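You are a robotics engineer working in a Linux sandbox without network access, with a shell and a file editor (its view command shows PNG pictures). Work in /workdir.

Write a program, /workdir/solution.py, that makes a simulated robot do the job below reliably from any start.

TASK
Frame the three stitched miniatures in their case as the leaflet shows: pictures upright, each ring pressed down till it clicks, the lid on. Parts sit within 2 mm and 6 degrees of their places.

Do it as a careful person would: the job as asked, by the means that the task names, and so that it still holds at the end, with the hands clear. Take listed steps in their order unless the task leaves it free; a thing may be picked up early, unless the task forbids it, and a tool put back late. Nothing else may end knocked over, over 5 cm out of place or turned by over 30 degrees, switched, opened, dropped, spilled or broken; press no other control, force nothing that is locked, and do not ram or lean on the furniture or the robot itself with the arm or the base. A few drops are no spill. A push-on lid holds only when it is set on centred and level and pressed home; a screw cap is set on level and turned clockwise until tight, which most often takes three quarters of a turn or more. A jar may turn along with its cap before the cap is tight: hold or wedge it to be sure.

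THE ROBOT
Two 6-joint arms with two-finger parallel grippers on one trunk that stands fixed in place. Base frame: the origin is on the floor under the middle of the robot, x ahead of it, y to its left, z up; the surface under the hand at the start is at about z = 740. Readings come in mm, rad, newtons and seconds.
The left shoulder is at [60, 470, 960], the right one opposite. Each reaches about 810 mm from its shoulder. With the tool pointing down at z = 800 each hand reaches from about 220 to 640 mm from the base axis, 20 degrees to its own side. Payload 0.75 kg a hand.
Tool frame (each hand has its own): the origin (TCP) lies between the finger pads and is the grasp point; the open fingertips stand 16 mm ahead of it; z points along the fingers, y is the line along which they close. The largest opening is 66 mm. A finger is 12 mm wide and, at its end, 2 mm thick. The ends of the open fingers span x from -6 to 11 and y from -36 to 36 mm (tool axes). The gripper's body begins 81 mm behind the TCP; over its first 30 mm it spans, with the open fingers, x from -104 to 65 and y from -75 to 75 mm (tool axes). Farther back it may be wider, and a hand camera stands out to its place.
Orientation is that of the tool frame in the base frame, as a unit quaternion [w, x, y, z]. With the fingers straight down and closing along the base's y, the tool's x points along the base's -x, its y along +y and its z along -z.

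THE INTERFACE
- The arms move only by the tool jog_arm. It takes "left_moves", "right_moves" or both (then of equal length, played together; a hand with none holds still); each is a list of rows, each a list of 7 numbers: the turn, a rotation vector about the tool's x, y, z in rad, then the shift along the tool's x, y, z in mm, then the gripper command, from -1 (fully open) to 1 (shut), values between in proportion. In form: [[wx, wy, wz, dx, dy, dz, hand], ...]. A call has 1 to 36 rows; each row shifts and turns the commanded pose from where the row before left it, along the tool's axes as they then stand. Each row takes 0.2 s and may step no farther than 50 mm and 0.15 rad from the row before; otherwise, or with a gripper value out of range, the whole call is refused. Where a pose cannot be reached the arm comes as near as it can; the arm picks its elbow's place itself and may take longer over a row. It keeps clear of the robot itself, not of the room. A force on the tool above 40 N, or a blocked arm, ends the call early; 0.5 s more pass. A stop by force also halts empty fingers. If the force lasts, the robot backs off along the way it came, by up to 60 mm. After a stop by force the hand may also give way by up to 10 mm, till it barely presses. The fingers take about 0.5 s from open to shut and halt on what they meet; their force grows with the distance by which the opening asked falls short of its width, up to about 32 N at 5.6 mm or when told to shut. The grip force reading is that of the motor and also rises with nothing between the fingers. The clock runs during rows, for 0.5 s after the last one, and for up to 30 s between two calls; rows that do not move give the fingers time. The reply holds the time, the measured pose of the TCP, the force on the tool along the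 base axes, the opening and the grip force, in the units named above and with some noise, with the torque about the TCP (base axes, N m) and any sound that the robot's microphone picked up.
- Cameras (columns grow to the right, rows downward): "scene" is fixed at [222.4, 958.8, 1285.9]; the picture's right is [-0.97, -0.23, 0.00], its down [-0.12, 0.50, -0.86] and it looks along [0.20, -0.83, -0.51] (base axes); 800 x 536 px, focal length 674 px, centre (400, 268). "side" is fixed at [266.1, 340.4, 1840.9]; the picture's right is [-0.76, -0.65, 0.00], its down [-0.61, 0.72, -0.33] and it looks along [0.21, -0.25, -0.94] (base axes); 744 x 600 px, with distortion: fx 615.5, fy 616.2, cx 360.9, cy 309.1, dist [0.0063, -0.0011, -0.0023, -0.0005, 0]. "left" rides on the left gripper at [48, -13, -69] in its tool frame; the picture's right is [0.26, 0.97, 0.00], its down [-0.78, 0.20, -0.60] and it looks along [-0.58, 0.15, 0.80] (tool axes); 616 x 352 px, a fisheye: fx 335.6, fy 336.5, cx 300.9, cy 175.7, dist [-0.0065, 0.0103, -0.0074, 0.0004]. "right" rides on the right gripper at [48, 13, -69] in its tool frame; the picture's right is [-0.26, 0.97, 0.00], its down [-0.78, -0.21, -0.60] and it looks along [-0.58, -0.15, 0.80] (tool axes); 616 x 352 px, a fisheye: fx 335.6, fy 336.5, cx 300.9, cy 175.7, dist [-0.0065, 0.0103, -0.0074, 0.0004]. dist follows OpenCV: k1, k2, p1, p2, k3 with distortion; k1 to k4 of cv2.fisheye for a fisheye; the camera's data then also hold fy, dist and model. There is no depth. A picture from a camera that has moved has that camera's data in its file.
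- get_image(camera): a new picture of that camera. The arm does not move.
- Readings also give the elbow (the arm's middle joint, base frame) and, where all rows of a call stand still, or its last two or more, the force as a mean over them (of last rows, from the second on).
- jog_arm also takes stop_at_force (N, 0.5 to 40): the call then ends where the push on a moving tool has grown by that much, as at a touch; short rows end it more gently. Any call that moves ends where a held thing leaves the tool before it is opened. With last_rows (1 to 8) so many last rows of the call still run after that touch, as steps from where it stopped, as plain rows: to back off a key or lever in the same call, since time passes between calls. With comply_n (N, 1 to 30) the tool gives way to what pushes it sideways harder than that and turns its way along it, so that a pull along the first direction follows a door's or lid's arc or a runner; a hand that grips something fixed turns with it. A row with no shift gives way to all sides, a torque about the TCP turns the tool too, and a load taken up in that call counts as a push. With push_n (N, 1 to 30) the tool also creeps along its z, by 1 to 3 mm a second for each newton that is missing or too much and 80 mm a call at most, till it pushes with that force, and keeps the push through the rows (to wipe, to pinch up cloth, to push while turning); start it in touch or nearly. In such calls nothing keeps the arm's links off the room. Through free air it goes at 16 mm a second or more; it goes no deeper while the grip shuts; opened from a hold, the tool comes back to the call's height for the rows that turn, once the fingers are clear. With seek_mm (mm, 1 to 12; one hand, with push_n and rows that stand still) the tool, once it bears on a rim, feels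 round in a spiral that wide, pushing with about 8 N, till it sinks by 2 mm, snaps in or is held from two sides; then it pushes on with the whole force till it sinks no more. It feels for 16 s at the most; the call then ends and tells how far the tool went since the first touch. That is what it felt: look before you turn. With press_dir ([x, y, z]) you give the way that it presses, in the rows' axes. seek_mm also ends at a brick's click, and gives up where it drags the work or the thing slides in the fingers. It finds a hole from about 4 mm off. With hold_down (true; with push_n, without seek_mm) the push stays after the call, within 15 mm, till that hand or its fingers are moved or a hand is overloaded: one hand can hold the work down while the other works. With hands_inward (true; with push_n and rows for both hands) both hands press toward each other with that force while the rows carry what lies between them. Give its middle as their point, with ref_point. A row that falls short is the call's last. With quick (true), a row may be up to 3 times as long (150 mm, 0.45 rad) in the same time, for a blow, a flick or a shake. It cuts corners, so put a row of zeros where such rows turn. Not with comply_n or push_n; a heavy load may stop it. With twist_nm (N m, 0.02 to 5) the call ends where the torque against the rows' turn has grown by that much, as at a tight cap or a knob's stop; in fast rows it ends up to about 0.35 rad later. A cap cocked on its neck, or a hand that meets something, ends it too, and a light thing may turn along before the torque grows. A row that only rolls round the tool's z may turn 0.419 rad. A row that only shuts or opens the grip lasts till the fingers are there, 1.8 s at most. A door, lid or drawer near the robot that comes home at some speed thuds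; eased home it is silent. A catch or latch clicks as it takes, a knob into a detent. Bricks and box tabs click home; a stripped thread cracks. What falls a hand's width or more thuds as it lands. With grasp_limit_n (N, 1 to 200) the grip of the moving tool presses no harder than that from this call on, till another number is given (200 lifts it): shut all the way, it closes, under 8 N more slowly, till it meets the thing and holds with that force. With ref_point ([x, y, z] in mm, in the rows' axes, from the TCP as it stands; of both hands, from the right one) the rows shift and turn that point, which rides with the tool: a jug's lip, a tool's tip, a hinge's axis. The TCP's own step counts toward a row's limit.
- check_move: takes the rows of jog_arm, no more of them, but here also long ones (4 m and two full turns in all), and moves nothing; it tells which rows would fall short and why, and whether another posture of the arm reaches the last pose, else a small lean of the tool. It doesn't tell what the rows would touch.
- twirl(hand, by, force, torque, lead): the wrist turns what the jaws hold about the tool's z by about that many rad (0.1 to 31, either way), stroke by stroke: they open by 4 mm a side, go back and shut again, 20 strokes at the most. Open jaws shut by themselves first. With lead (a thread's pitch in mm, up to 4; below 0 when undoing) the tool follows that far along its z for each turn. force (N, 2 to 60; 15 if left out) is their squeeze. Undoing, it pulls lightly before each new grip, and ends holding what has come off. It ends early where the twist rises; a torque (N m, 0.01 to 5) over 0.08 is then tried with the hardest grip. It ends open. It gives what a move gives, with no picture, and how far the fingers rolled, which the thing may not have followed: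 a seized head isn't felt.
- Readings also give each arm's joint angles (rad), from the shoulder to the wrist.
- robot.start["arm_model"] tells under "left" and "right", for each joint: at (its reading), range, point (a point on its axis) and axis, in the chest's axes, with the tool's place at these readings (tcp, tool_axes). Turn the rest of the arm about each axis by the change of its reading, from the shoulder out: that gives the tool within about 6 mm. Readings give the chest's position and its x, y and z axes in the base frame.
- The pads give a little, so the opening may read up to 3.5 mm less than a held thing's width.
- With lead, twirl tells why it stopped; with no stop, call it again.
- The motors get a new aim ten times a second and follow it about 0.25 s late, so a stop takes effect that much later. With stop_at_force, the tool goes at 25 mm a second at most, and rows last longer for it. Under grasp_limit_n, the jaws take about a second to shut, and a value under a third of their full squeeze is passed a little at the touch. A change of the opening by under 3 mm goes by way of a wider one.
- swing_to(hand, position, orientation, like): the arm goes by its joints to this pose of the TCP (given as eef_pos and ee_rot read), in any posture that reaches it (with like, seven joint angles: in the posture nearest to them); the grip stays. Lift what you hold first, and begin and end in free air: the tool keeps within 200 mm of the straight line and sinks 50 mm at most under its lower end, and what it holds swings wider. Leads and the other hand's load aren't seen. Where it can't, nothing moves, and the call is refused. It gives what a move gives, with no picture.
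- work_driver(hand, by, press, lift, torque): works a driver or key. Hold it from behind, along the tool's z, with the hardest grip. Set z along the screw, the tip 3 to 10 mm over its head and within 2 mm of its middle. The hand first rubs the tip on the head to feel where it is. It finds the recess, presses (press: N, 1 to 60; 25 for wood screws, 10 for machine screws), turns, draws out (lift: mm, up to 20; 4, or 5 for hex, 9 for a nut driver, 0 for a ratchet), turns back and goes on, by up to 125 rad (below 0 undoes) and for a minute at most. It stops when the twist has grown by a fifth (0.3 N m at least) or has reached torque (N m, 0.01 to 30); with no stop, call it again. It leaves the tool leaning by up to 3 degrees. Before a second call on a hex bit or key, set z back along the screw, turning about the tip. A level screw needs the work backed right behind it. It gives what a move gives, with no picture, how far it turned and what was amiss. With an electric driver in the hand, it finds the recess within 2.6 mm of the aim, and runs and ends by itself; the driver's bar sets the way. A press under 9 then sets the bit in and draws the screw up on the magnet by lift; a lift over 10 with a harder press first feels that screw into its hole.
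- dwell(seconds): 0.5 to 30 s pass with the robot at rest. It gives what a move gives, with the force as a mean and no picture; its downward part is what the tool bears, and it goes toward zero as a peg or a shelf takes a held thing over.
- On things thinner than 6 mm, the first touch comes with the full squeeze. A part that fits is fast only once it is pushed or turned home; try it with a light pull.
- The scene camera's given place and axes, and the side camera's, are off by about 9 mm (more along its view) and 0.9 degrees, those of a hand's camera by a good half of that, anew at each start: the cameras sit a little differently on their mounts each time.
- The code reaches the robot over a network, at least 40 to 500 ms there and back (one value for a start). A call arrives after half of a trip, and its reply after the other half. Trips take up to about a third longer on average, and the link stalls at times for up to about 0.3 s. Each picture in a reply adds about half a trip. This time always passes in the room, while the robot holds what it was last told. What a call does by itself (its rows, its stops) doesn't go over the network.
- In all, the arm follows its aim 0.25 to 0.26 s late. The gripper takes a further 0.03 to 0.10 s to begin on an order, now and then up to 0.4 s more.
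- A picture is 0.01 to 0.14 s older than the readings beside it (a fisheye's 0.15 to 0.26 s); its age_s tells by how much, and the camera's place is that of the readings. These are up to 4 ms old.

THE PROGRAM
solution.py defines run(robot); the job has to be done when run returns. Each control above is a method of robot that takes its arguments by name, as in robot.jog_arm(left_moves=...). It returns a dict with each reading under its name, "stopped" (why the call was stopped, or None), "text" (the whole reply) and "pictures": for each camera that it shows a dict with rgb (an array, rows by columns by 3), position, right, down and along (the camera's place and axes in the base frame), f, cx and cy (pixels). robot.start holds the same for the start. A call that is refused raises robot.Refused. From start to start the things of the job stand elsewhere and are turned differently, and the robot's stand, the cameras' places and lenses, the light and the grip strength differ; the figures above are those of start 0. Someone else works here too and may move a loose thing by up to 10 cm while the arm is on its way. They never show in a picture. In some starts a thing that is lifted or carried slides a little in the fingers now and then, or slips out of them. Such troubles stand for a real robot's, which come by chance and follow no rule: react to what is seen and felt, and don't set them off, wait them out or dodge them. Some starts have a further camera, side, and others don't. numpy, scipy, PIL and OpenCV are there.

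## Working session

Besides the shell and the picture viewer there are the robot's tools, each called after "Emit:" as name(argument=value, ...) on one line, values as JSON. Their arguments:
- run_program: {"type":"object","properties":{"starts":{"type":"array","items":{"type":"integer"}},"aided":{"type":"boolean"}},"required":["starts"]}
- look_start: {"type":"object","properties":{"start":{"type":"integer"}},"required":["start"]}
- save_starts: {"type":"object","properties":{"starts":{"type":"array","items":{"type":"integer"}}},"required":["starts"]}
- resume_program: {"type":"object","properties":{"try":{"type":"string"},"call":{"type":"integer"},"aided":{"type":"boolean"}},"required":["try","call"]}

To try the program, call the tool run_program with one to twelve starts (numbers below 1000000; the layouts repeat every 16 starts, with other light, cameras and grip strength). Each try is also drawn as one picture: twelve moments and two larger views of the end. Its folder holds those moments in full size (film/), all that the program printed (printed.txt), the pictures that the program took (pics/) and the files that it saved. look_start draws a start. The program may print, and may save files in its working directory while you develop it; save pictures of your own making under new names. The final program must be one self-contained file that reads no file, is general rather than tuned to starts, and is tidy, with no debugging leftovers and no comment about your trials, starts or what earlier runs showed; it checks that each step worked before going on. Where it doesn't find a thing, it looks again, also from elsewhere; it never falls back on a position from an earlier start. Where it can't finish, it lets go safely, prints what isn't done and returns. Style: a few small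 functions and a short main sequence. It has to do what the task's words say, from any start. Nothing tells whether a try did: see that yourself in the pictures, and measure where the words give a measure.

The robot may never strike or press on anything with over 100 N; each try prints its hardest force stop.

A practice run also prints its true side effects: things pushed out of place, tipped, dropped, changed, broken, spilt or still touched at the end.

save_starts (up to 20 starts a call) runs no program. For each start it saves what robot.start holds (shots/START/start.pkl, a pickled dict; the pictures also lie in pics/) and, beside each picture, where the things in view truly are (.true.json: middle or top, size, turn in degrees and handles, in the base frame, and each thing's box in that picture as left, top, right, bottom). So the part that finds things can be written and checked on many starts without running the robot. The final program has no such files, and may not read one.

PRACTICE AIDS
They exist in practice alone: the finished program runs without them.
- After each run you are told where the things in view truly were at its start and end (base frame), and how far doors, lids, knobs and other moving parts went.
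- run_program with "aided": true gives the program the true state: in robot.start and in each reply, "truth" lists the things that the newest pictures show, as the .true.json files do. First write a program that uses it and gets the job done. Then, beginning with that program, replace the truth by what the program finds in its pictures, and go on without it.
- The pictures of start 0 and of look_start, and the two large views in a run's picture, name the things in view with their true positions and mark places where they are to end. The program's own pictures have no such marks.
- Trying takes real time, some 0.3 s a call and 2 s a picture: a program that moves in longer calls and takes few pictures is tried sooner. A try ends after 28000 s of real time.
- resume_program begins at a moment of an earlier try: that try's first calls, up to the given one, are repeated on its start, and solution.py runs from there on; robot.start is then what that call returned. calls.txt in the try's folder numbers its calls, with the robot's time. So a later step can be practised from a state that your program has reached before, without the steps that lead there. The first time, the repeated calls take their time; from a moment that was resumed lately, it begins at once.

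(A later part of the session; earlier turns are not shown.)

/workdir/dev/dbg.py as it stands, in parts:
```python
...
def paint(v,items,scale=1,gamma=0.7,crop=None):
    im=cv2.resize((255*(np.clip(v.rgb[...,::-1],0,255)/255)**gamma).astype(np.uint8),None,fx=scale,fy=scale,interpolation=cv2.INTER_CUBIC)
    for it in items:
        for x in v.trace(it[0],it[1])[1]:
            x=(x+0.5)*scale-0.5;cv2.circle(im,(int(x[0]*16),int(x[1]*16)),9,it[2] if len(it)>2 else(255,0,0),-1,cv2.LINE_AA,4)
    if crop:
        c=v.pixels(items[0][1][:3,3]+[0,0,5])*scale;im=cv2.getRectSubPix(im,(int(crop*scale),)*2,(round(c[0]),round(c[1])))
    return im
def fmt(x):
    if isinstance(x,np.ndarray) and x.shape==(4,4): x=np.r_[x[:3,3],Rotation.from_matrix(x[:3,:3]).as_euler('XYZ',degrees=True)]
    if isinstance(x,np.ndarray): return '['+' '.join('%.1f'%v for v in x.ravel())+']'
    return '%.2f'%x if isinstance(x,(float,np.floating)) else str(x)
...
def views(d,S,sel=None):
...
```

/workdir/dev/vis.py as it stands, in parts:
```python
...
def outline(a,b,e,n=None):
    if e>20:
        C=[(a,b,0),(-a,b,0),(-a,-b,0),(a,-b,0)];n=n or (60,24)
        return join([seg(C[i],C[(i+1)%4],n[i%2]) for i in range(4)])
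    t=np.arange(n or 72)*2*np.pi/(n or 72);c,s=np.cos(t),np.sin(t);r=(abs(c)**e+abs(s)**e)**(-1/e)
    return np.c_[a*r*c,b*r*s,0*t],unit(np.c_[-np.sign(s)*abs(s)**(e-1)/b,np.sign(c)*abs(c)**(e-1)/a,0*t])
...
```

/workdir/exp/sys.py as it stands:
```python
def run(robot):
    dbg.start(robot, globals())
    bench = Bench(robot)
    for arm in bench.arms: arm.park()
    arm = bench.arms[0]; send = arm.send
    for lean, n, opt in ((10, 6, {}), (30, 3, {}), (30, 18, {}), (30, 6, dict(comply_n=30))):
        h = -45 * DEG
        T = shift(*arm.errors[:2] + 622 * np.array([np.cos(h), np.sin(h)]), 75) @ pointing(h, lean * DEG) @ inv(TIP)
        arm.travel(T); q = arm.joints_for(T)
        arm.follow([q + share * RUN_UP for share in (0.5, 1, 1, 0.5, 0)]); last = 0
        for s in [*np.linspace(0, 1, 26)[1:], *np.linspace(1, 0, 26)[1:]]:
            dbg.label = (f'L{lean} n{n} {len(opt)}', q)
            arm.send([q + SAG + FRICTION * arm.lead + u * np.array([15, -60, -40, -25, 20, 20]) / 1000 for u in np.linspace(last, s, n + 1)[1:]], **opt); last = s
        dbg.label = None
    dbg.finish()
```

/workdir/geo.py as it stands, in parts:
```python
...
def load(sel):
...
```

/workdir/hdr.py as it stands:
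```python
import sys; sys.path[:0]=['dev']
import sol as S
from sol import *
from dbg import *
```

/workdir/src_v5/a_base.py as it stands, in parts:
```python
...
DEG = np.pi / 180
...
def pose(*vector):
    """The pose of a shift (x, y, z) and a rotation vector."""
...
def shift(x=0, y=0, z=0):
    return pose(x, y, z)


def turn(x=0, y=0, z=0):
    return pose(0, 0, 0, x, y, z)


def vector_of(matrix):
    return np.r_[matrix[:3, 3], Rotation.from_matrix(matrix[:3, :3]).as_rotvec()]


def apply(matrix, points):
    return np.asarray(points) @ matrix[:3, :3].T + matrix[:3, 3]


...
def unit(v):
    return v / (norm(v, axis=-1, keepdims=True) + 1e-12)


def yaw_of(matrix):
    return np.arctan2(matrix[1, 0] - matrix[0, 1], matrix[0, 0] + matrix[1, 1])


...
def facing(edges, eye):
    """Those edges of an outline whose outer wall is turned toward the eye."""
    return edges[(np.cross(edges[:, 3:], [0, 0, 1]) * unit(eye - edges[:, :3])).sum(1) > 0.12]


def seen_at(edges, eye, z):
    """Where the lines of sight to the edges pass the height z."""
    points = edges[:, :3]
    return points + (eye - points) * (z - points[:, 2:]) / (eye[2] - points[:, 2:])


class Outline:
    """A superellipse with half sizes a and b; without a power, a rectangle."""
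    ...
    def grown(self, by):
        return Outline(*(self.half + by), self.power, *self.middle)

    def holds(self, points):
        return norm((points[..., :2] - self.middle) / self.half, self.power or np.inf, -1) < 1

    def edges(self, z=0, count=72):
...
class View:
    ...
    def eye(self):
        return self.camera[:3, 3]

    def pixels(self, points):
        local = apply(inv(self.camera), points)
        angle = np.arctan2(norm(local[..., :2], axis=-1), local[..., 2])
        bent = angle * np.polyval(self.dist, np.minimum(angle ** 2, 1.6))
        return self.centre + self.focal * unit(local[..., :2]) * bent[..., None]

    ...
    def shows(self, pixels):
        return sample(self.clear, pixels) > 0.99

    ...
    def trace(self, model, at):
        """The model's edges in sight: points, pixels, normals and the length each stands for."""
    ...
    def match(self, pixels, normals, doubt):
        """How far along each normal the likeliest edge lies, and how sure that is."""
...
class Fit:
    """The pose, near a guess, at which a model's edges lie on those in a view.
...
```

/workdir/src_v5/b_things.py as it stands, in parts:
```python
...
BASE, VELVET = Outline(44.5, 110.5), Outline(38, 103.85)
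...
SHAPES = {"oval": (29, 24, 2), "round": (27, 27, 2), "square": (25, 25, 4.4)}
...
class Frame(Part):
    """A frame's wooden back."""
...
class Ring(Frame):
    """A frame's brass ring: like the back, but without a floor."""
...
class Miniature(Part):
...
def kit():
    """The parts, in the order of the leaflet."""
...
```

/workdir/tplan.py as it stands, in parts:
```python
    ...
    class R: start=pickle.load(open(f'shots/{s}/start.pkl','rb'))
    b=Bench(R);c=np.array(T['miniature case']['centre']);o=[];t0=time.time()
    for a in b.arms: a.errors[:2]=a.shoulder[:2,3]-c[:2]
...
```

```bash
cd /workdir && cat > t.py <<'E'
from hdr import *
import glob
for s in (21,36,79,66):
    d=f'runs/025_start{s}';k=0
    for v in views(d,S,'sight'):
        for t in v.x['tags']:
            if t[0]=='sight' and t[1]=='oval ring':
                p=Ring('oval');T=v.x['truth']['oval ring'];w=lambda a:(a+90)%180-90
                if not (BASE.holds(t[3][:3,3]) and t[3][2,3]>33 or k%3==0): k+=1;continue
                k+=1
                ty=w(T['yaw']+90);o=[]
                for dy in (-4,0,4):
                    f=Fit(v,p.edges,t[3]@turn(z=dy*DEG),(5,5,3,4,4,4),t[3]@turn(z=dy*DEG));o.append('%.1f(%.2f)'%(w(yaw_of(f.pose)/DEG-ty),f.score))
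                print(s,v.id,'w%.0f'%v.x['width'],fmt(t[3]),'true',ty,T['tilt'],'err',*o,'sd',np.sqrt(np.diag(inv(f.firmness)))[3:]/DEG)
E
python3 t.py
```

```text
21 172 w66 [165.9 -156.5 -0.3 0.3 -0.6 162.3] true -15.0 0 err -3.1(0.87) -2.8(0.87) -2.5(0.87) sd [0.24 0.19 0.96]
21 175 w51 [166.4 -157.8 11.4 0.6 -0.2 163.0] true -14.0 0 err -3.1(0.86) -3.0(0.86) -2.8(0.86) sd [0.16 0.12 0.76]
21 179 w66 [-183.3 -39.4 -10.1 -1.2 0.5 95.4] true -87.0 0 err 2.2(0.82) 2.5(0.82) 2.7(0.82) sd [0.21 0.46 0.99]
21 182 w56 [-1.2 70.6 41.8 0.2 0.1 -178.7] true -2.0 2 err 3.1(0.81) 3.4(0.81) 3.6(0.81) sd [0.17 0.41 1.08]
21 183 w56 [1.6 67.5 35.6 -0.0 -0.6 -179.7] true -3.0 1 err 2.9(0.78) 3.3(0.79) 3.6(0.78) sd [0.17 0.4  1.07]
21 184 w56 [1.4 67.2 35.5 -0.4 -0.4 179.7] true -4.0 1 err 3.5(0.78) 3.7(0.78) 3.9(0.79) sd [0.17 0.4  1.07]
21 185 w56 [-0.5 67.9 28.1 -0.1 0.6 178.5] true -4.0 2 err 2.6(0.70) 3.0(0.70) 3.4(0.70) sd [0.19 0.43 1.05]
21 210 w66 [0.9 67.4 22.6 -2.1 -0.8 -1.7] true -4.0 0 err 2.2(0.76) 2.4(0.77) 2.6(0.76) sd [0.72 0.44 0.89]
36 111 w66 [-103.8 -264.5 -0.6 0.0 -1.3 159.5] true -19.0 0 err -1.8(0.83) -1.5(0.83) -1.3(0.83) sd [0.35 0.73 0.91]
36 114 w56 [-103.2 -266.1 15.0 0.3 -1.9 157.9] true -20.0 0 err -2.0(0.84) -2.1(0.84) -2.0(0.84) sd [0.24 0.51 0.82]
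36 118 w61 [-166.7 -43.7 -8.5 -1.4 -0.6 45.7] true 48.0 0 err -2.4(0.75) -2.3(0.76) -2.2(0.75) sd [0.4  0.2  0.67]
36 121 w46 [0.1 69.2 41.2 -0.5 0.1 -179.3] true 3.0 1 err -2.4(0.83) -2.3(0.83) -2.2(0.83) sd [0.33 0.16 0.64]
36 122 w46 [0.2 68.7 36.5 -0.0 -0.0 -179.6] true 3.0 1 err -2.7(0.83) -2.6(0.83) -2.4(0.82) sd [0.33 0.16 0.64]
36 124 w46 [-0.2 69.2 22.7 1.2 0.1 178.5] true 2.0 1 err -1.4(0.63) -1.2(0.64) -0.9(0.64) sd [0.39 0.18 0.7 ]
36 151 w66 [-1.0 68.7 22.4 -1.7 -0.3 3.0] true 2.0 0 err 0.5(0.73) 1.0(0.73) 1.5(0.73) sd [0.43 1.13 1.54]
79 134 w66 [-67.0 -181.2 -0.2 -0.0 -0.0 152.3] true -26.0 0 err -2.4(0.88) -1.7(0.89) -1.0(0.88) sd [0.13 0.48 1.92]
79 137 w56 [-66.8 -182.1 14.5 -0.3 0.2 151.8] true -26.0 0 err -2.9(0.81) -2.4(0.81) -1.7(0.82) sd [0.1  0.34 1.69]
79 138 w56 [-2.1 67.1 40.3 -0.4 -0.2 -0.9] true 3.0 1 err -4.9(0.83) -4.2(0.84) -3.5(0.84) sd [0.09 0.34 1.68]
79 139 w56 [-1.5 64.2 36.2 0.3 -0.1 0.8] true 4.0 0 err -4.1(0.82) -3.1(0.82) -2.5(0.81) sd [0.1  0.33 1.66]
79 140 w56 [-0.3 66.6 34.6 0.6 -0.4 -0.6] true 3.0 0 err -4.7(0.80) -3.7(0.81) -3.1(0.80) sd [0.1  0.34 1.69]
79 141 w56 [0.2 68.6 37.1 1.0 -0.4 -0.9] true 4.0 1 err -5.6(0.83) -5.0(0.83) -4.2(0.83) sd [0.09 0.34 1.72]
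79 143 w56 [-1.9 67.8 30.4 0.9 0.1 0.4] true 4.0 1 err -4.7(0.68) -3.6(0.68) -3.3(0.68) sd [0.11 0.35 1.78]
79 175 w66 [-0.9 66.4 23.4 -0.4 0.2 3.2] true 4.0 0 err -1.2(0.75) -0.8(0.76) -0.4(0.75) sd [0.51 0.45 1.07]
66 128 w61 [-69.4 -400.4 -1.9 13.6 -0.4 37.1] true 37.0 14 err -0.5(0.90) 0.1(0.90) 0.3(0.90) sd [0.58 0.16 1.19]
66 131 w46 [-69.3 -403.2 14.5 12.0 -1.5 38.6] true 36.0 13 err 2.2(0.83) 2.5(0.83) 2.7(0.82) sd [0.37 0.11 0.94]
66 132 w46 [-3.4 64.6 36.4 -0.9 0.9 0.1] true -3.0 1 err 2.9(0.83) 3.1(0.84) 3.3(0.83) sd [0.36 0.11 0.92]
66 133 w46 [0.2 68.6 35.0 0.3 -0.3 -0.5] true -4.0 2 err 3.0(0.83) 3.5(0.83) 3.8(0.84) sd [0.36 0.11 0.94]
66 134 w46 [-0.3 68.2 35.2 0.6 -0.7 0.4] true -3.0 2 err 2.9(0.82) 3.4(0.84) 3.6(0.84) sd [0.37 0.11 0.95]
66 137 w66 [-0.5 67.6 22.9 -0.5 -0.1 -1.8] true -2.0 0 err 0.5(0.73) 1.0(0.73) 1.4(0.73) sd [0.71 0.17 1.38]
```

```bash
cd /workdir && cat > t.py <<'E'
from hdr import *
import glob,collections
D=collections.defaultdict(list)
for d in sorted(glob.glob('runs/025_*')):
    c=collections.Counter()
    for v in views(d,S,'sight'):
        for t in v.x['tags']:
            if t[0]=='sight' and t[1] in('oval ring','oval back','round ring','posy'):
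                T=v.x['truth'][t[1]]
                if T['tilt']==0 and not BASE.grown(20).holds(t[3][:3,3]) and v.x['width']>58 and c[t[1]]<5 and t[3][2,3]<3:
                    c[t[1]]+=1;v.x=None;v.rgb=v.rgb.astype(np.uint8);D[t[1]].append((v,t[3],T['yaw']+90));break
pickle.dump(dict(D),open('/tmp/flat.pkl','wb'))
for n,L in D.items():
    o=[]
    for v,at,y in L:
        e=unit((v.eye-at[:3,3])[:2]);o.append((at[:2,2]@e/DEG,np.cross([*e,0],at[:3,2])[2]/DEG,((yaw_of(at)/DEG-y+90)%180-90),np.sin(2*(np.arctan2(e[1],e[0])-y*DEG))))
    o=np.array(o);print(n,len(L),o.mean(0),o.std(0),np.polyfit(o[:,3],o[:,2],1))
v,at,y=D['oval ring'][7];p=Ring('oval');a=paint(v,[(lambda e:p.edges(e)[::3],at)],3,crop=260)
v,at,y=D['oval ring'][21];b=paint(v,[(lambda e:p.edges(e)[::3],at)],3,crop=260)
cv2.imwrite('v/a.png',np.hstack([a,b]))
E
python3 t.py
```

```text
oval ring 38 [ 0.55  0.01 -0.24  0.25] [0.3  0.71 2.13 0.53] [-3.58  0.65]
oval back 30 [ 0.93  0.23  0.59 -0.13] [2.41 0.73 2.07 0.37] [-4.79 -0.02]
posy 18 [ 0.1   0.06  0.83 -0.2 ] [0.51 0.2  0.57 0.39] [-0.58  0.71]
round ring 31 [ 0.1  -0.16 62.73  0.4 ] [ 0.08  0.17 19.64  0.47] [ 5.25 60.64]
```

View /workdir/v/a.png

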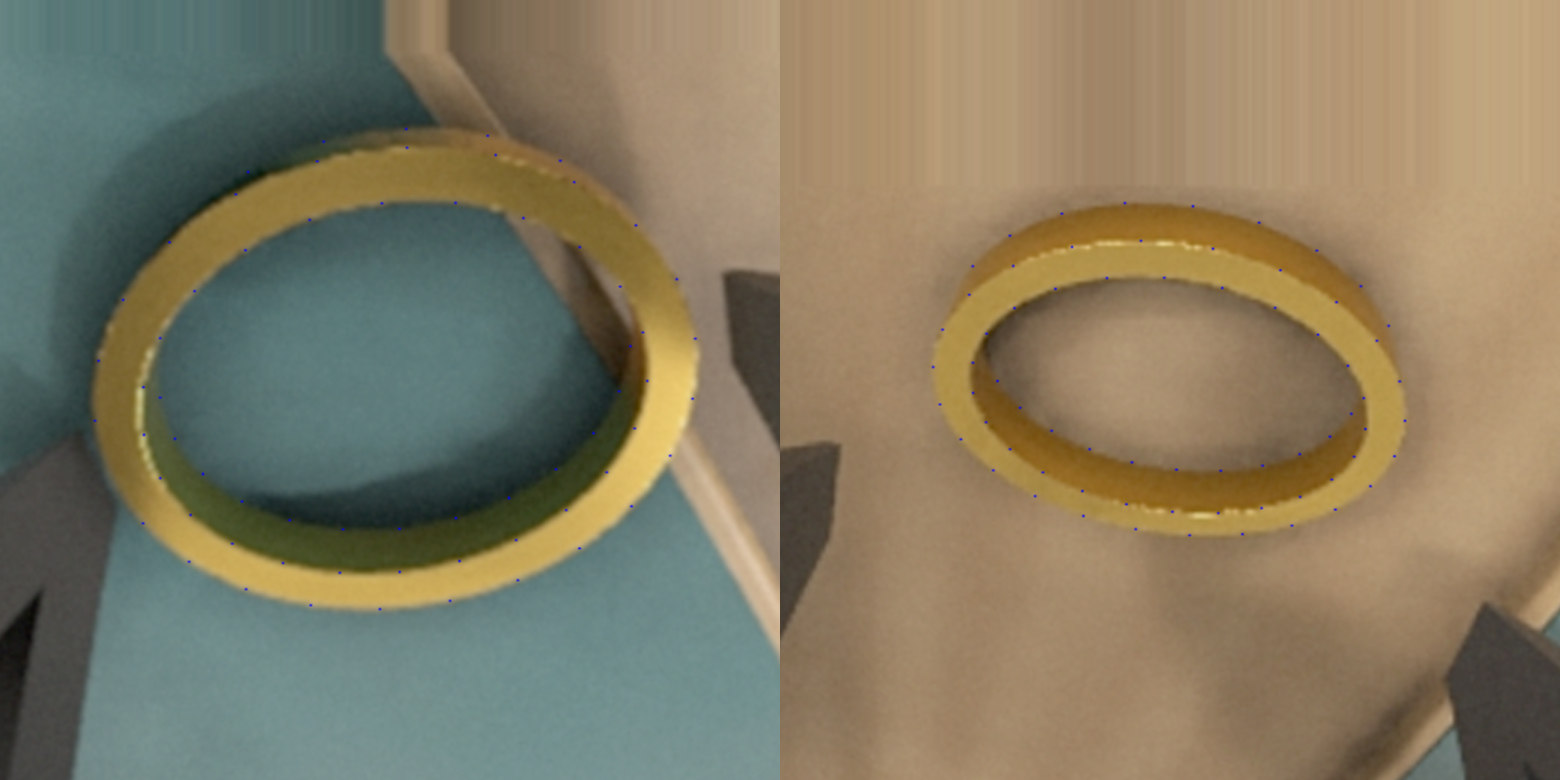

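```bash
cd /workdir && cat > t.py <<'E'
from hdr import *
D=pickle.load(open('/tmp/flat.pkl','rb'))
for a,b,pw in [(29,24,2),(29.25,23.75,2),(28.75,24.25,2),(28.5,24.5,2),(29.5,23.5,2),(29,24,2.1),(29,24,1.9)]:
    S.SHAPES['oval']=(a,b,pw);r=[]
    for n,p in (('oval ring',Ring('oval')),('oval back',Frame('oval')),('posy',Miniature('oval','posy',1))):
        o=[]
        for v,at,y in D[n]:
            for k in range(2): f=Fit(v,p.edges,at,(5,5,5,4,4,6),at);at=f.pose
            e=unit((v.eye-at[:3,3])[:2]);o.append((at[:2,2]@e/DEG,np.cross([*e,0],at[:3,2])[2]/DEG,((yaw_of(at)/DEG-y+90)%180-90),f.score,(at[2,3]+4.5)%9-4.5))
        o=np.array(o);r.append('%s %s %.3f z%.2f'%(n,np.median(abs(o[:,:3]),0),o[:,3].mean(),np.median(o[:,4])))
    print(a,b,pw,*r)
print(np.median([(at[2,3]+4.5)%9-4.5 for v,at,y in D['round ring']]))
E
python3 t.py
```

```text
29 24 2 oval ring [0.48 0.61 1.98] 0.851 z-0.16 oval back [0.31 0.58 1.67] 0.742 z-0.21 posy [0.42 0.08 0.54] 0.775 z-0.44
29.25 23.75 2 oval ring [0.62 1.26 1.92] 0.839 z-0.02 oval back [0.72 1.25 2.06] 0.733 z0.03 posy [0.8  0.38 0.65] 0.807 z-0.74
28.75 24.25 2 oval ring [0.82 0.53 2.74] 0.840 z-0.27 oval back [0.86 0.55 1.62] 0.735 z-0.28 posy [0.61 0.54 1.17] 0.721 z-0.07
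28.5 24.5 2 oval ring [1.4  1.42 3.24] 0.813 z-0.47 oval back [1.7  0.88 1.68] 0.715 z0.15 posy [1.2  1.02 1.43] 0.675 z0.38
29.5 23.5 2 oval ring [1.14 2.53 2.45] 0.815 z0.22 oval back [1.18 2.06 2.93] 0.715 z0.14 posy [1.39 0.62 0.5 ] 0.777 z-0.97
29 24 2.1 oval ring [0.49 1.01 1.99] 0.809 z-0.61 oval back [0.36 0.71 2.51] 0.706 z-0.76 posy [0.38 0.17 0.63] 0.745 z-1.10
29 24 1.9 oval ring [0.54 0.33 1.68] 0.791 z0.58 oval back [0.36 0.47 1.05] 0.694 z0.57 posy [0.32 0.18 0.62] 0.767 z0.17
0.11161378313600778
```

```bash
cd /workdir && cat > t.py <<'E'
from hdr import *
D=pickle.load(open('/tmp/flat.pkl','rb'))
for n,p in (('oval ring',Ring('oval')),('oval back',Frame('oval')),('round ring',Ring('round'))):
    R={k:[] for k in ('outer','inner')};Z=[]
    for v,at,y in D[n]:
        z=0 if at[2,3]>-4.5 else -9
        g=shift(*at[:2,3],z)@turn(z=y*DEG);f=Fit(v,p.edges,g,(5,5,2,.05,.05,.05),g);Z.append(f.pose[2,3]-z)
        for k,o in (('outer',p.outline),('inner',p.inner)):
            E=o.edges(p.height);out=np.cross(E[:,3:],[0,0,1]);px=v.pixels(apply(f.pose,E[:,:3]))
            al=unit(v.pixels(apply(f.pose,E[:,:3]+.2*E[:,3:]))-px);nm=al[:,::-1]*[-1,1]
            sc=((v.pixels(apply(f.pose,E[:,:3]+.2*out))-px)*nm).sum(1)/.2
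            off,sure=v.match(px,nm,1.5);R[k].append(np.where((sure>.5)&v.shows(px),off/sc,np.nan))
    print(n,'z',np.mean(Z))
    for k in R:
        r=np.array(R[k]);r=np.nanmedian(np.vstack([r[:,:36],r[:,36:]]),0);print(' ',k,np.round(r*100).astype(int))
E
python3 t.py
```

```text
oval ring z 0.12298649242476155
  outer [ 0  0 -2 -1  0 -1 -2 -3 -3 -2  0 -3 -4 -2 -1 -1 -1 -3 -2 -2  0  1 -1  2 -1 -1  1  1 -1 -2 -1  0  0  1  0  0]
  inner [ 0 -1 -1 -1  1  2  1  2  1  1  3  0  1  2  2  0  1  3  1  3 -1  1  1 -1  0  0  0  1  0  1  2  1  2  0  2 -1]
oval back z 0.05627877604611221
  outer [-4 -3 -4 -1 -1  0 -1 -1 -2 -3 -2  1 -3 -1  1 -2 -2 -3 -3 -4 -2 -3 -2 -4 -2 -3 -2 -2 -2  2 -2 -4 -1 -2 -1 -4]
  inner [ 2  3  7  6  6  7  7  5  4  6  3  4  4  3  3  2  3  2  4  4  3  3  5  4  5  6  4  3  0  1 -1  0 -1  2  3  2]
round ring z 0.261884145557127
  outer [ 6  4  5  4  5  5  3  2 -1  1 -1  0 -1  2 -1 -3 -1 -1 -2 -4 -1 -1 -1  1  2  1  1  1  0  1  0  2  3  4  5  7]
  inner [ 0 -3 -1 -1  0 -2 -3 -1 -1 -1 -2 -2 -2 -3 -2 -2  0  0 -1  1  1  0  1  1  1  0  0  0 -1 -1  1  1  3  0  2  1]
```

```bash
cd /workdir && cat > t.py <<'E'
from hdr import *
import glob,collections
P={p.name:p for p in kit()};A=[]
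for d in sorted(glob.glob('runs/02[35]_*')):
    R=collections.defaultdict(list)
    for v in views(d,S,'sight'):
        for t in v.x['tags']:
            if t[0]!='sight':continue
            p=P[t[1]];at=t[3]
            if not(BASE.holds(at[:3,3]) and at[2,3]>p.home[2,3]+p.depth+2): continue
            ac=at[:3,:3].T@v.x['tool'][:3,1]
            if t[1].startswith('oval'):
                f=Fit(v,p.edges,at,(5,5,3,4,4,4),at);sl=np.r_[0,0,0,np.cross([0,0,1],ac)];g=np.linalg.solve(f.firmness,sl)
                new=at@pose(*-g*ac[2]/(sl@g+(0.1*DEG)**2));y=v.x['truth'][t[1]]['yaw']+90
                R[t[1]].append([ac[2]/DEG]+[(yaw_of(a)/DEG-y+90)%180-90 for a in (at,new)])
            else: R[t[1]].append([ac[2]/DEG])
    print(d[5:],*[n[:2]+n[-4:-2]+fmt(np.median(r,0)) for n,r in R.items()]);A+=[np.median(r,0) for n,r in R.items() if n.startswith('oval')]
print(np.sqrt(np.mean(np.square(A),0)),np.abs(A).max(0))
E
python3 t.py
```

```text
023_start0 ovba[-0.1 -1.0 -0.9] roba[-0.5] sqba[-0.3] popo[-0.1] momo[-0.1] sapl[-0.2] ovri[-1.2 -2.0 -0.7] rori[-0.1] sqri[-0.1] lil[-0.8]
023_start10 ovba[0.4 -0.9 -1.6] roba[0.0] sqba[0.2] popo[-1.5] momo[0.1] sapl[-0.3] ovri[0.1 -2.3 -2.5] rori[-0.6] sqri[0.0] lil[-0.0]
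023_start21 ovba[-0.3 3.1 2.5] roba[-0.2] sqba[-0.0] popo[-0.9] momo[-0.8] sapl[0.6] ovri[-0.3 3.3 2.6] rori[0.1] sqri[-0.5] lil[0.3]
023_start36 ovba[1.3 -0.2 -2.1] roba[0.2] sqba[0.0] popo[-0.7] momo[0.5] sapl[0.2] ovri[0.7 -2.5 -3.8] rori[-0.6] sqri[0.8] lil[0.1]
023_start39 ovba[-0.3 2.1 1.2] roba[2.4] sqba[0.3] popo[-0.9] momo[0.3] sapl[-0.8] ovri[0.0 -2.0 -2.1] rori[-0.0] sqri[0.1] lil[-0.0]
023_start41 ovba[0.4 -0.9 -1.5] roba[0.4] sqba[0.1] popo[-0.3] momo[0.2] sapl[-0.2] ovri[0.5 -1.9 -2.8] rori[-0.1] sqri[-0.1] lil[0.2]
023_start43 ovba[-0.8 0.8 2.4] roba[0.2] sqba[0.2] popo[-1.2] momo[1.9] sapl[0.3] ovri[0.0 2.9 2.8] rori[-0.1] sqri[0.7] lil[0.2]
023_start44 ovba[1.5 -0.8 -3.3] roba[-0.2] sqba[-0.0] popo[0.6] momo[0.1] sapl[-0.2] ovri[-0.7 3.6 1.7] rori[0.2] sqri[0.1] lil[0.1]
023_start58 ovba[-0.1 -0.9 -0.8] roba[0.2] sqba[0.1] popo[-0.2] momo[0.2] sapl[-0.5] ovri[0.3 -1.5 -2.1] rori[-0.0] sqri[-0.7] lil[-0.3]
023_start8 ovba[1.4 0.1 2.0] roba[1.0] sqba[-0.2] popo[-0.1] momo[-0.1] sapl[-0.4] ovri[-0.4 -0.9 -0.4] rori[0.3] sqri[3.3] lil[0.0]
025_start21 ovba[-0.1 2.5 2.1] roba[2.3] sqba[0.9] popo[0.4] momo[4.5] sapl[0.2] ovri[-0.9 3.3 1.3] rori[-0.9] sqri[-0.5] lil[0.3]
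025_start36 ovba[1.4 -0.6 -2.6] roba[0.1] sqba[-0.6] popo[0.2] momo[1.4] sapl[0.1] ovri[0.7 -2.4 -3.5] rori[1.2] sqri[-0.1] lil[0.1]
025_start39 ovba[-0.8 2.3 0.6] roba[-0.1] sqba[0.0] popo[-0.9] momo[0.2] sapl[-0.1] ovri[0.2 -2.6 -3.0] rori[-0.3] sqri[-0.0] lil[0.1]
025_start65 ovba[-0.2 2.2 1.3] roba[0.0] sqba[-1.3] popo[0.2] momo[0.3] sapl[-0.1] ovri[0.1 2.0 -0.7] rori[0.4] sqri[-0.1] lil[0.1]
025_start66 ovba[0.1 -1.5 -1.2] roba[0.1] sqba[-0.1] popo[0.2] momo[-0.7] sapl[0.4] ovri[1.5 3.4 0.1] rori[-0.0] sqri[-0.1] lil[0.1]
025_start67 ovba[-0.7 -0.8 1.1] roba[-3.2] sqba[-0.1] popo[0.3] momo[0.6] sapl[4.0] ovri[0.3 -2.0 -2.5] rori[-0.2] sqri[0.2] lil[0.3]
025_start69 ovba[0.1 1.4 1.4] roba[0.2] sqba[0.1] popo[0.2] momo[2.2] sapl[0.4] ovri[-0.6 3.9 2.5] rori[1.6] sqri[0.8] lil[0.1]
025_start70 ovba[0.9 -0.8 -3.7] roba[0.1] sqba[-0.1] popo[-0.2] momo[0.0] sapl[-2.2] ovri[-0.1 2.9 2.6] rori[-0.1] sqri[-0.4] lil[0.1]
025_start75 ovba[-0.2 0.4 0.9] roba[-0.2] sqba[0.2] popo[1.2] momo[1.1] sapl[0.2] ovri[0.5 1.9 1.0] rori[-0.1] sqri[0.7] lil[-0.2]
025_start77 ovba[-0.0 -1.4 -1.3] roba[0.4] sqba[-0.5] popo[0.1] momo[0.7] sapl[0.1] ovri[-0.1 -2.5 -2.4] rori[0.3] sqri[0.6] lil[-0.2]
025_start78 ovba[-0.5 1.5 3.0] roba[0.0] sqba[0.3] popo[-0.1] momo[-0.6] sapl[-0.0] ovri[0.9 3.7 1.4] rori[0.3] sqri[0.5] lil[-0.1]
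025_start79 ovba[0.5 1.2 4.2] roba[-0.0] sqba[0.5] popo[-0.1] momo[1.0] sapl[-0.5] ovri[-0.2 -3.8 -4.5] rori[-0.2] sqri[-0.3] lil[-0.3]
[0.67 2.19 2.27] [1.51 3.93 4.54]
```

```bash
cd /workdir && cat > t.py <<'E'
from hdr import *
D=pickle.load(open('/tmp/flat.pkl','rb'))
n,p='oval ring',Ring('oval');o=[]
for v,at,y in D[n]:
    z=0 if at[2,3]>-4.5 else -9
    g=shift(*at[:2,3],z)@turn(z=y*DEG);f0=Fit(v,p.edges,g,(5,5,2,.05,.05,.05),g)
    f1=Fit(v,p.edges,g,(5,5,2,.05,.05,4),f0.pose);f2=Fit(v,p.edges,g,(5,5,2,4,4,4),f0.pose)
    def rms(f):
        pts,px,nm,L=v.trace(p.edges,f.pose);off,s=v.match(px,nm,1);return np.sqrt((s*off**2).sum()/s.sum())
    o.append([vector_of(inv(g)@f1.pose)[5]/DEG,*vector_of(inv(g)@f2.pose)[3:]/DEG,rms(f0),rms(f1),rms(f2),f0.score,f2.score])
o=np.array(o);print(o[::3]);print(np.sqrt((o**2).mean(0)))
E
python3 t.py
```

```text
[[-0.58  0.45 -0.48 -2.6   0.25  0.24  0.23  0.87  0.87]
 [ 0.01  0.61  0.95  1.65  0.29  0.29  0.25  0.82  0.82]
 [ 0.14  0.46 -1.04 -1.3   0.29  0.29  0.27  0.83  0.85]
 [-0.08  1.38 -0.62 -2.22  0.36  0.36  0.31  0.74  0.76]
 [ 0.05  0.56 -0.33 -1.22  0.31  0.31  0.3   0.85  0.86]
 [ 1.12  0.45  0.08  3.02  0.32  0.3   0.29  0.8   0.81]
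 [ 0.26  0.57 -0.44 -2.42  0.3   0.29  0.24  0.81  0.82]
 [-0.06  0.09  0.8   2.04  0.27  0.27  0.25  0.82  0.83]
 [-0.57  0.95  0.12  1.05  0.24  0.23  0.21  0.9   0.9 ]
 [ 0.44  0.84 -0.77 -0.75  0.3   0.3   0.29  0.81  0.83]
 [-0.02  1.13 -0.37 -2.18  0.26  0.26  0.23  0.83  0.85]
 [ 0.    0.45  0.25  0.97  0.24  0.24  0.23  0.89  0.89]
 [-1.19 -0.27 -0.04 -1.19  0.28  0.26  0.24  0.86  0.88]]
[0.6  0.68 0.58 1.97 0.29 0.28 0.26 0.84 0.85]
```

```bash
cd /workdir && nproc && cat > t.py <<'E'
from hdr import *
import glob,collections
P={p.name:p for p in kit()};D=collections.defaultdict(list)
for d in sorted(glob.glob('runs/02[235]_*')):
    c=collections.Counter()
    for v in views(d,S,'sight'):
        for t in v.x['tags']:
            if t[0]!='sight' or not t[1].startswith('oval'):continue
            p=P[t[1]];at=t[3];w=(t[1],v.x['width']>51)
            if BASE.holds(at[:3,3]) and at[2,3]>p.home[2,3]+p.depth+2 and c[w]<2:
                c[w]+=1;y=v.x['truth'][t[1]]['yaw']+90;v.x=None;v.rgb=v.rgb.astype(np.uint8);D[t[1]].append((v,at,y));break
pickle.dump(dict(D),open('/tmp/held.pkl','wb'))
E
python3 t.py; cat > t.py <<'E'
from hdr import *
F=pickle.load(open('/tmp/flat.pkl','rb'));H=pickle.load(open('/tmp/held.pkl','rb'))
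def model(x,floor):
    h,go,gi,gf,gl=x;O=Outline(29,24,2);I=O.grown(-4.75)
    def m(eye):
        low=I.grown(gl).edges(floor)
        return np.vstack([O.grown(go).edges(7.95+h),facing(O.grown(gf).edges(0),eye),I.grown(gi).edges(7.95+h),low[I.grown(-1.2).holds(seen_at(low,eye,7.95))]])
    return m
def errs(L,m):
    o=[]
    for v,at,y in L:
        for k in range(2): at=Fit(v,m,at,(5,5,3,4,4,4),at).pose
        o.append((yaw_of(at)/DEG-y+90)%180-90)
    return np.array(o)
rms=lambda e:np.sqrt(np.mean(e**2)).round(2)
for n,fl in (('oval ring',0),('oval back',5)):
    L=H[n]+F[n];k=len(H[n]);e0=errs(L,model(np.zeros(5),fl));J=np.array([(errs(L,model(0.1*d,fl))-errs(L,model(-0.1*d,fl)))/0.2 for d in np.eye(5)]).T
    print(n,k,rms(e0[:k]),rms(e0[k:]))
    for cols in ([0],[1],[2],[3],[4],[0,2],[2,4],[0,1,2,3,4]):
        A=J[:,cols];x=np.zeros(5);x[cols]=-np.linalg.solve(A.T@A+300*np.eye(len(cols)),A.T@e0);e=errs(L,model(x,fl));print('  ',x,rms(e[:k]),rms(e[k:]),abs(e[:k]).max().round(1))
E
python3 t.py
```

```text
2
oval ring 60 2.91 2.22
   [-0.26  0.    0.    0.    0.  ] 1.39 0.97 4.2
   [0.  0.4 0.  0.  0. ] 2.41 3.03 4.1
   [0.   0.   0.26 0.   0.  ] 1.27 0.93 6.5
   [ 0.    0.    0.   -0.24  0.  ] 1.01 0.81 3.4
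   [0.   0.   0.   0.   0.47] 1.9 1.3 3.8
   [-0.11  0.    0.16  0.    0.  ] 1.29 0.89 6.2
   [0.   0.   0.2  0.   0.15] 1.09 0.8 4.5
   [-0.04 -0.04  0.05 -0.16  0.05] 1.06 0.76 4.4
oval back 65 1.46 2.37
   [-0.19  0.    0.    0.    0.  ] 0.95 1.25 2.8
   [0.   0.19 0.   0.   0.  ] 1.35 1.46 3.3
   [0.   0.   0.18 0.   0.  ] 0.79 1.4 2.1
   [ 0.    0.    0.   -0.14  0.  ] 0.87 1.37 2.6
   [0.   0.   0.   0.   0.33] 1.26 2.22 3.1
   [-0.1   0.    0.11  0.    0.  ] 0.85 1.23 2.5
   [0.   0.   0.17 0.   0.06] 0.78 1.46 2.1
   [-0.08  0.01  0.09 -0.02  0.02] 0.84 1.21 2.3
```

```bash
cd /workdir && cat > t.py <<'E'
from hdr import *
import glob,collections
P={p.name:p for p in kit()};R=collections.defaultdict(list)
def model(p,gf,gi):
    def m(eye):
        low=p.inner.edges(p.floor)
        return np.vstack([p.outline.edges(7.95),facing(p.outline.grown(gf).edges(0),eye),p.inner.grown(gi).edges(7.95),low[p.inner.grown(-1.2).holds(seen_at(low,eye,7.95))]])
    return m
for d in sorted(glob.glob('runs/02[235]_*')):
    for v in views(d,S,'case'):
        tg={t[0]:t for t in v.x['tags']}
        t=tg['sight'];p=P[t[1]];at=t[3]
        if p.kind not in('back','ring') or at[2,3]<p.home[2,3]+p.depth+2: continue
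        T=v.x['truth'];a=T[t[1]];c=T['miniature case']['centre'];tp=np.subtract(a['centre'],[c[0],c[1],748.6]);o=[]
        e=unit((v.eye-at[:3,3])*[1,1,0]);B=np.array([e,np.cross([0,0,1],e),[0,0,1]])
        for x in ((0,0),(-.2,0),(-.13,.1)):
            f=Fit(v,model(p,*x),at,(5,5,3,4,4,4),at);g=inv(tg['case'][1])@f.pose
            o.append([*B@(apply(g,[0,0,4])-tp),np.degrees(np.arccos(g[2,2]))-a['tilt'],((yaw_of(g)/DEG-a['yaw']+45)%90-45)*(p.ways<9),f.score])
        R[t[1]].append(o)
for n,r in R.items():
    r=np.array(r);print(n,len(r))
    for k in range(3): print('   ',r[:,k].mean(0),r[:,k,:5].std(0))
E
python3 t.py
```

```text
oval back 83
    [ 0.03  0.05 -0.28 -0.14  0.33  0.77] [0.35 0.33 0.39 0.5  1.5 ]
    [0.36 0.   0.02 0.35 0.17 0.77] [0.36 0.33 0.39 0.58 1.01]
    [ 0.19 -0.   -0.12  0.37 -0.07  0.77] [0.35 0.34 0.38 0.53 1.02]
round back 102
    [ 0.23  0.08 -0.04  0.06  0.    0.78] [0.38 0.38 0.51 0.41 0.  ]
    [0.45 0.08 0.13 0.01 0.   0.78] [0.39 0.38 0.5  0.38 0.  ]
    [ 0.28  0.09 -0.    0.03  0.    0.77] [0.38 0.38 0.51 0.38 0.  ]
square back 86
    [ 0.28 -0.01 -0.15 -0.03 -0.05  0.79] [0.43 0.46 0.54 0.48 0.23]
    [ 0.42 -0.01 -0.03 -0.02 -0.04  0.78] [0.45 0.45 0.57 0.51 0.23]
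    [ 0.27 -0.   -0.19 -0.   -0.04  0.77] [0.44 0.45 0.57 0.5  0.23]
oval ring 77
    [-0.39  0.16 -0.59 -0.4  -0.15  0.79] [0.74 0.61 0.73 0.66 2.95]
    [-0.08  0.14 -0.26 -0.03  0.01  0.8 ] [0.75 0.6  0.7  0.46 1.32]
    [-0.21  0.13 -0.35  0.01  0.04  0.8 ] [0.74 0.6  0.69 0.44 1.13]
round ring 76
    [ 0.13 -0.   -0.26 -0.06  0.    0.86] [0.79 0.71 0.54 0.44 0.  ]
    [ 0.35 -0.   -0.12 -0.04  0.    0.85] [0.8  0.71 0.53 0.44 0.  ]
    [ 0.18  0.   -0.24 -0.04  0.    0.84] [0.78 0.72 0.53 0.44 0.  ]
square ring 75
    [ 0.12  0.03 -0.09  0.   -0.07  0.85] [0.54 0.54 0.47 0.44 0.25]
    [ 0.27  0.04  0.03  0.02 -0.06  0.85] [0.54 0.54 0.47 0.47 0.25]
    [ 0.12  0.04 -0.12  0.01 -0.07  0.85] [0.54 0.54 0.46 0.46 0.25]
```

```bash
cd /workdir && sed -i 's/low=p.inner.edges(p.floor)/low=p.inner.grown(gi).edges(p.floor)/; s/for x in ((0,0),(-.2,0),(-.13,.1))/for x in ((0,.17),(-.1,.1),(-.15,.05))/' t.py && python3 t.py; grep -n "FRAME_WALL" src/*.py
```

```text
oval back 83
    [-0.06  0.01 -0.36  0.17 -0.18  0.77] [0.35 0.34 0.39 0.46 0.69]
    [ 0.14  0.01 -0.18  0.3  -0.06  0.77] [0.35 0.34 0.39 0.51 0.87]
    [ 0.25  0.   -0.08  0.32  0.05  0.77] [0.35 0.34 0.39 0.54 0.93]
round back 102
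    [ 0.07  0.1  -0.2   0.05  0.    0.78] [0.37 0.38 0.51 0.38 0.  ]
    [ 0.25  0.09 -0.05  0.03  0.    0.78] [0.38 0.38 0.51 0.38 0.  ]
    [0.35 0.09 0.04 0.02 0.   0.78] [0.38 0.38 0.51 0.38 0.  ]
square back 86
    [ 0.11 -0.   -0.36  0.01 -0.03  0.77] [0.44 0.45 0.56 0.47 0.23]
    [ 0.25 -0.   -0.21 -0.   -0.03  0.78] [0.44 0.45 0.56 0.49 0.23]
    [ 0.33 -0.01 -0.12 -0.01 -0.04  0.78] [0.45 0.45 0.57 0.5  0.23]
oval ring 77
    [-0.41  0.13 -0.56  0.01  0.03  0.8 ] [0.74 0.6  0.69 0.45 1.21]
    [-0.25  0.13 -0.41  0.04  0.03  0.81] [0.74 0.6  0.69 0.45 1.14]
    [-0.16  0.13 -0.33  0.    0.02  0.81] [0.74 0.6  0.69 0.45 1.22]
round ring 76
    [-0.04  0.   -0.42 -0.05  0.    0.85] [0.77 0.71 0.53 0.44 0.  ]
    [ 0.15  0.   -0.28 -0.05  0.    0.85] [0.78 0.71 0.53 0.44 0.  ]
    [ 0.25 -0.   -0.2  -0.05  0.    0.86] [0.79 0.71 0.53 0.44 0.  ]
square ring 75
    [-0.05  0.04 -0.31  0.03 -0.05  0.84] [0.54 0.54 0.47 0.48 0.25]
    [ 0.09  0.04 -0.16  0.03 -0.06  0.85] [0.54 0.54 0.47 0.48 0.25]
    [ 0.18  0.04 -0.07  0.02 -0.06  0.85] [0.54 0.54 0.47 0.47 0.25]
src/b_things.py:4:FRAME_HEIGHT, FRAME_WALL, BACK_FLOOR = 7.95, 4.75, 5
src/b_things.py:110:        self.inner = self.outline.grown(-FRAME_WALL)
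```

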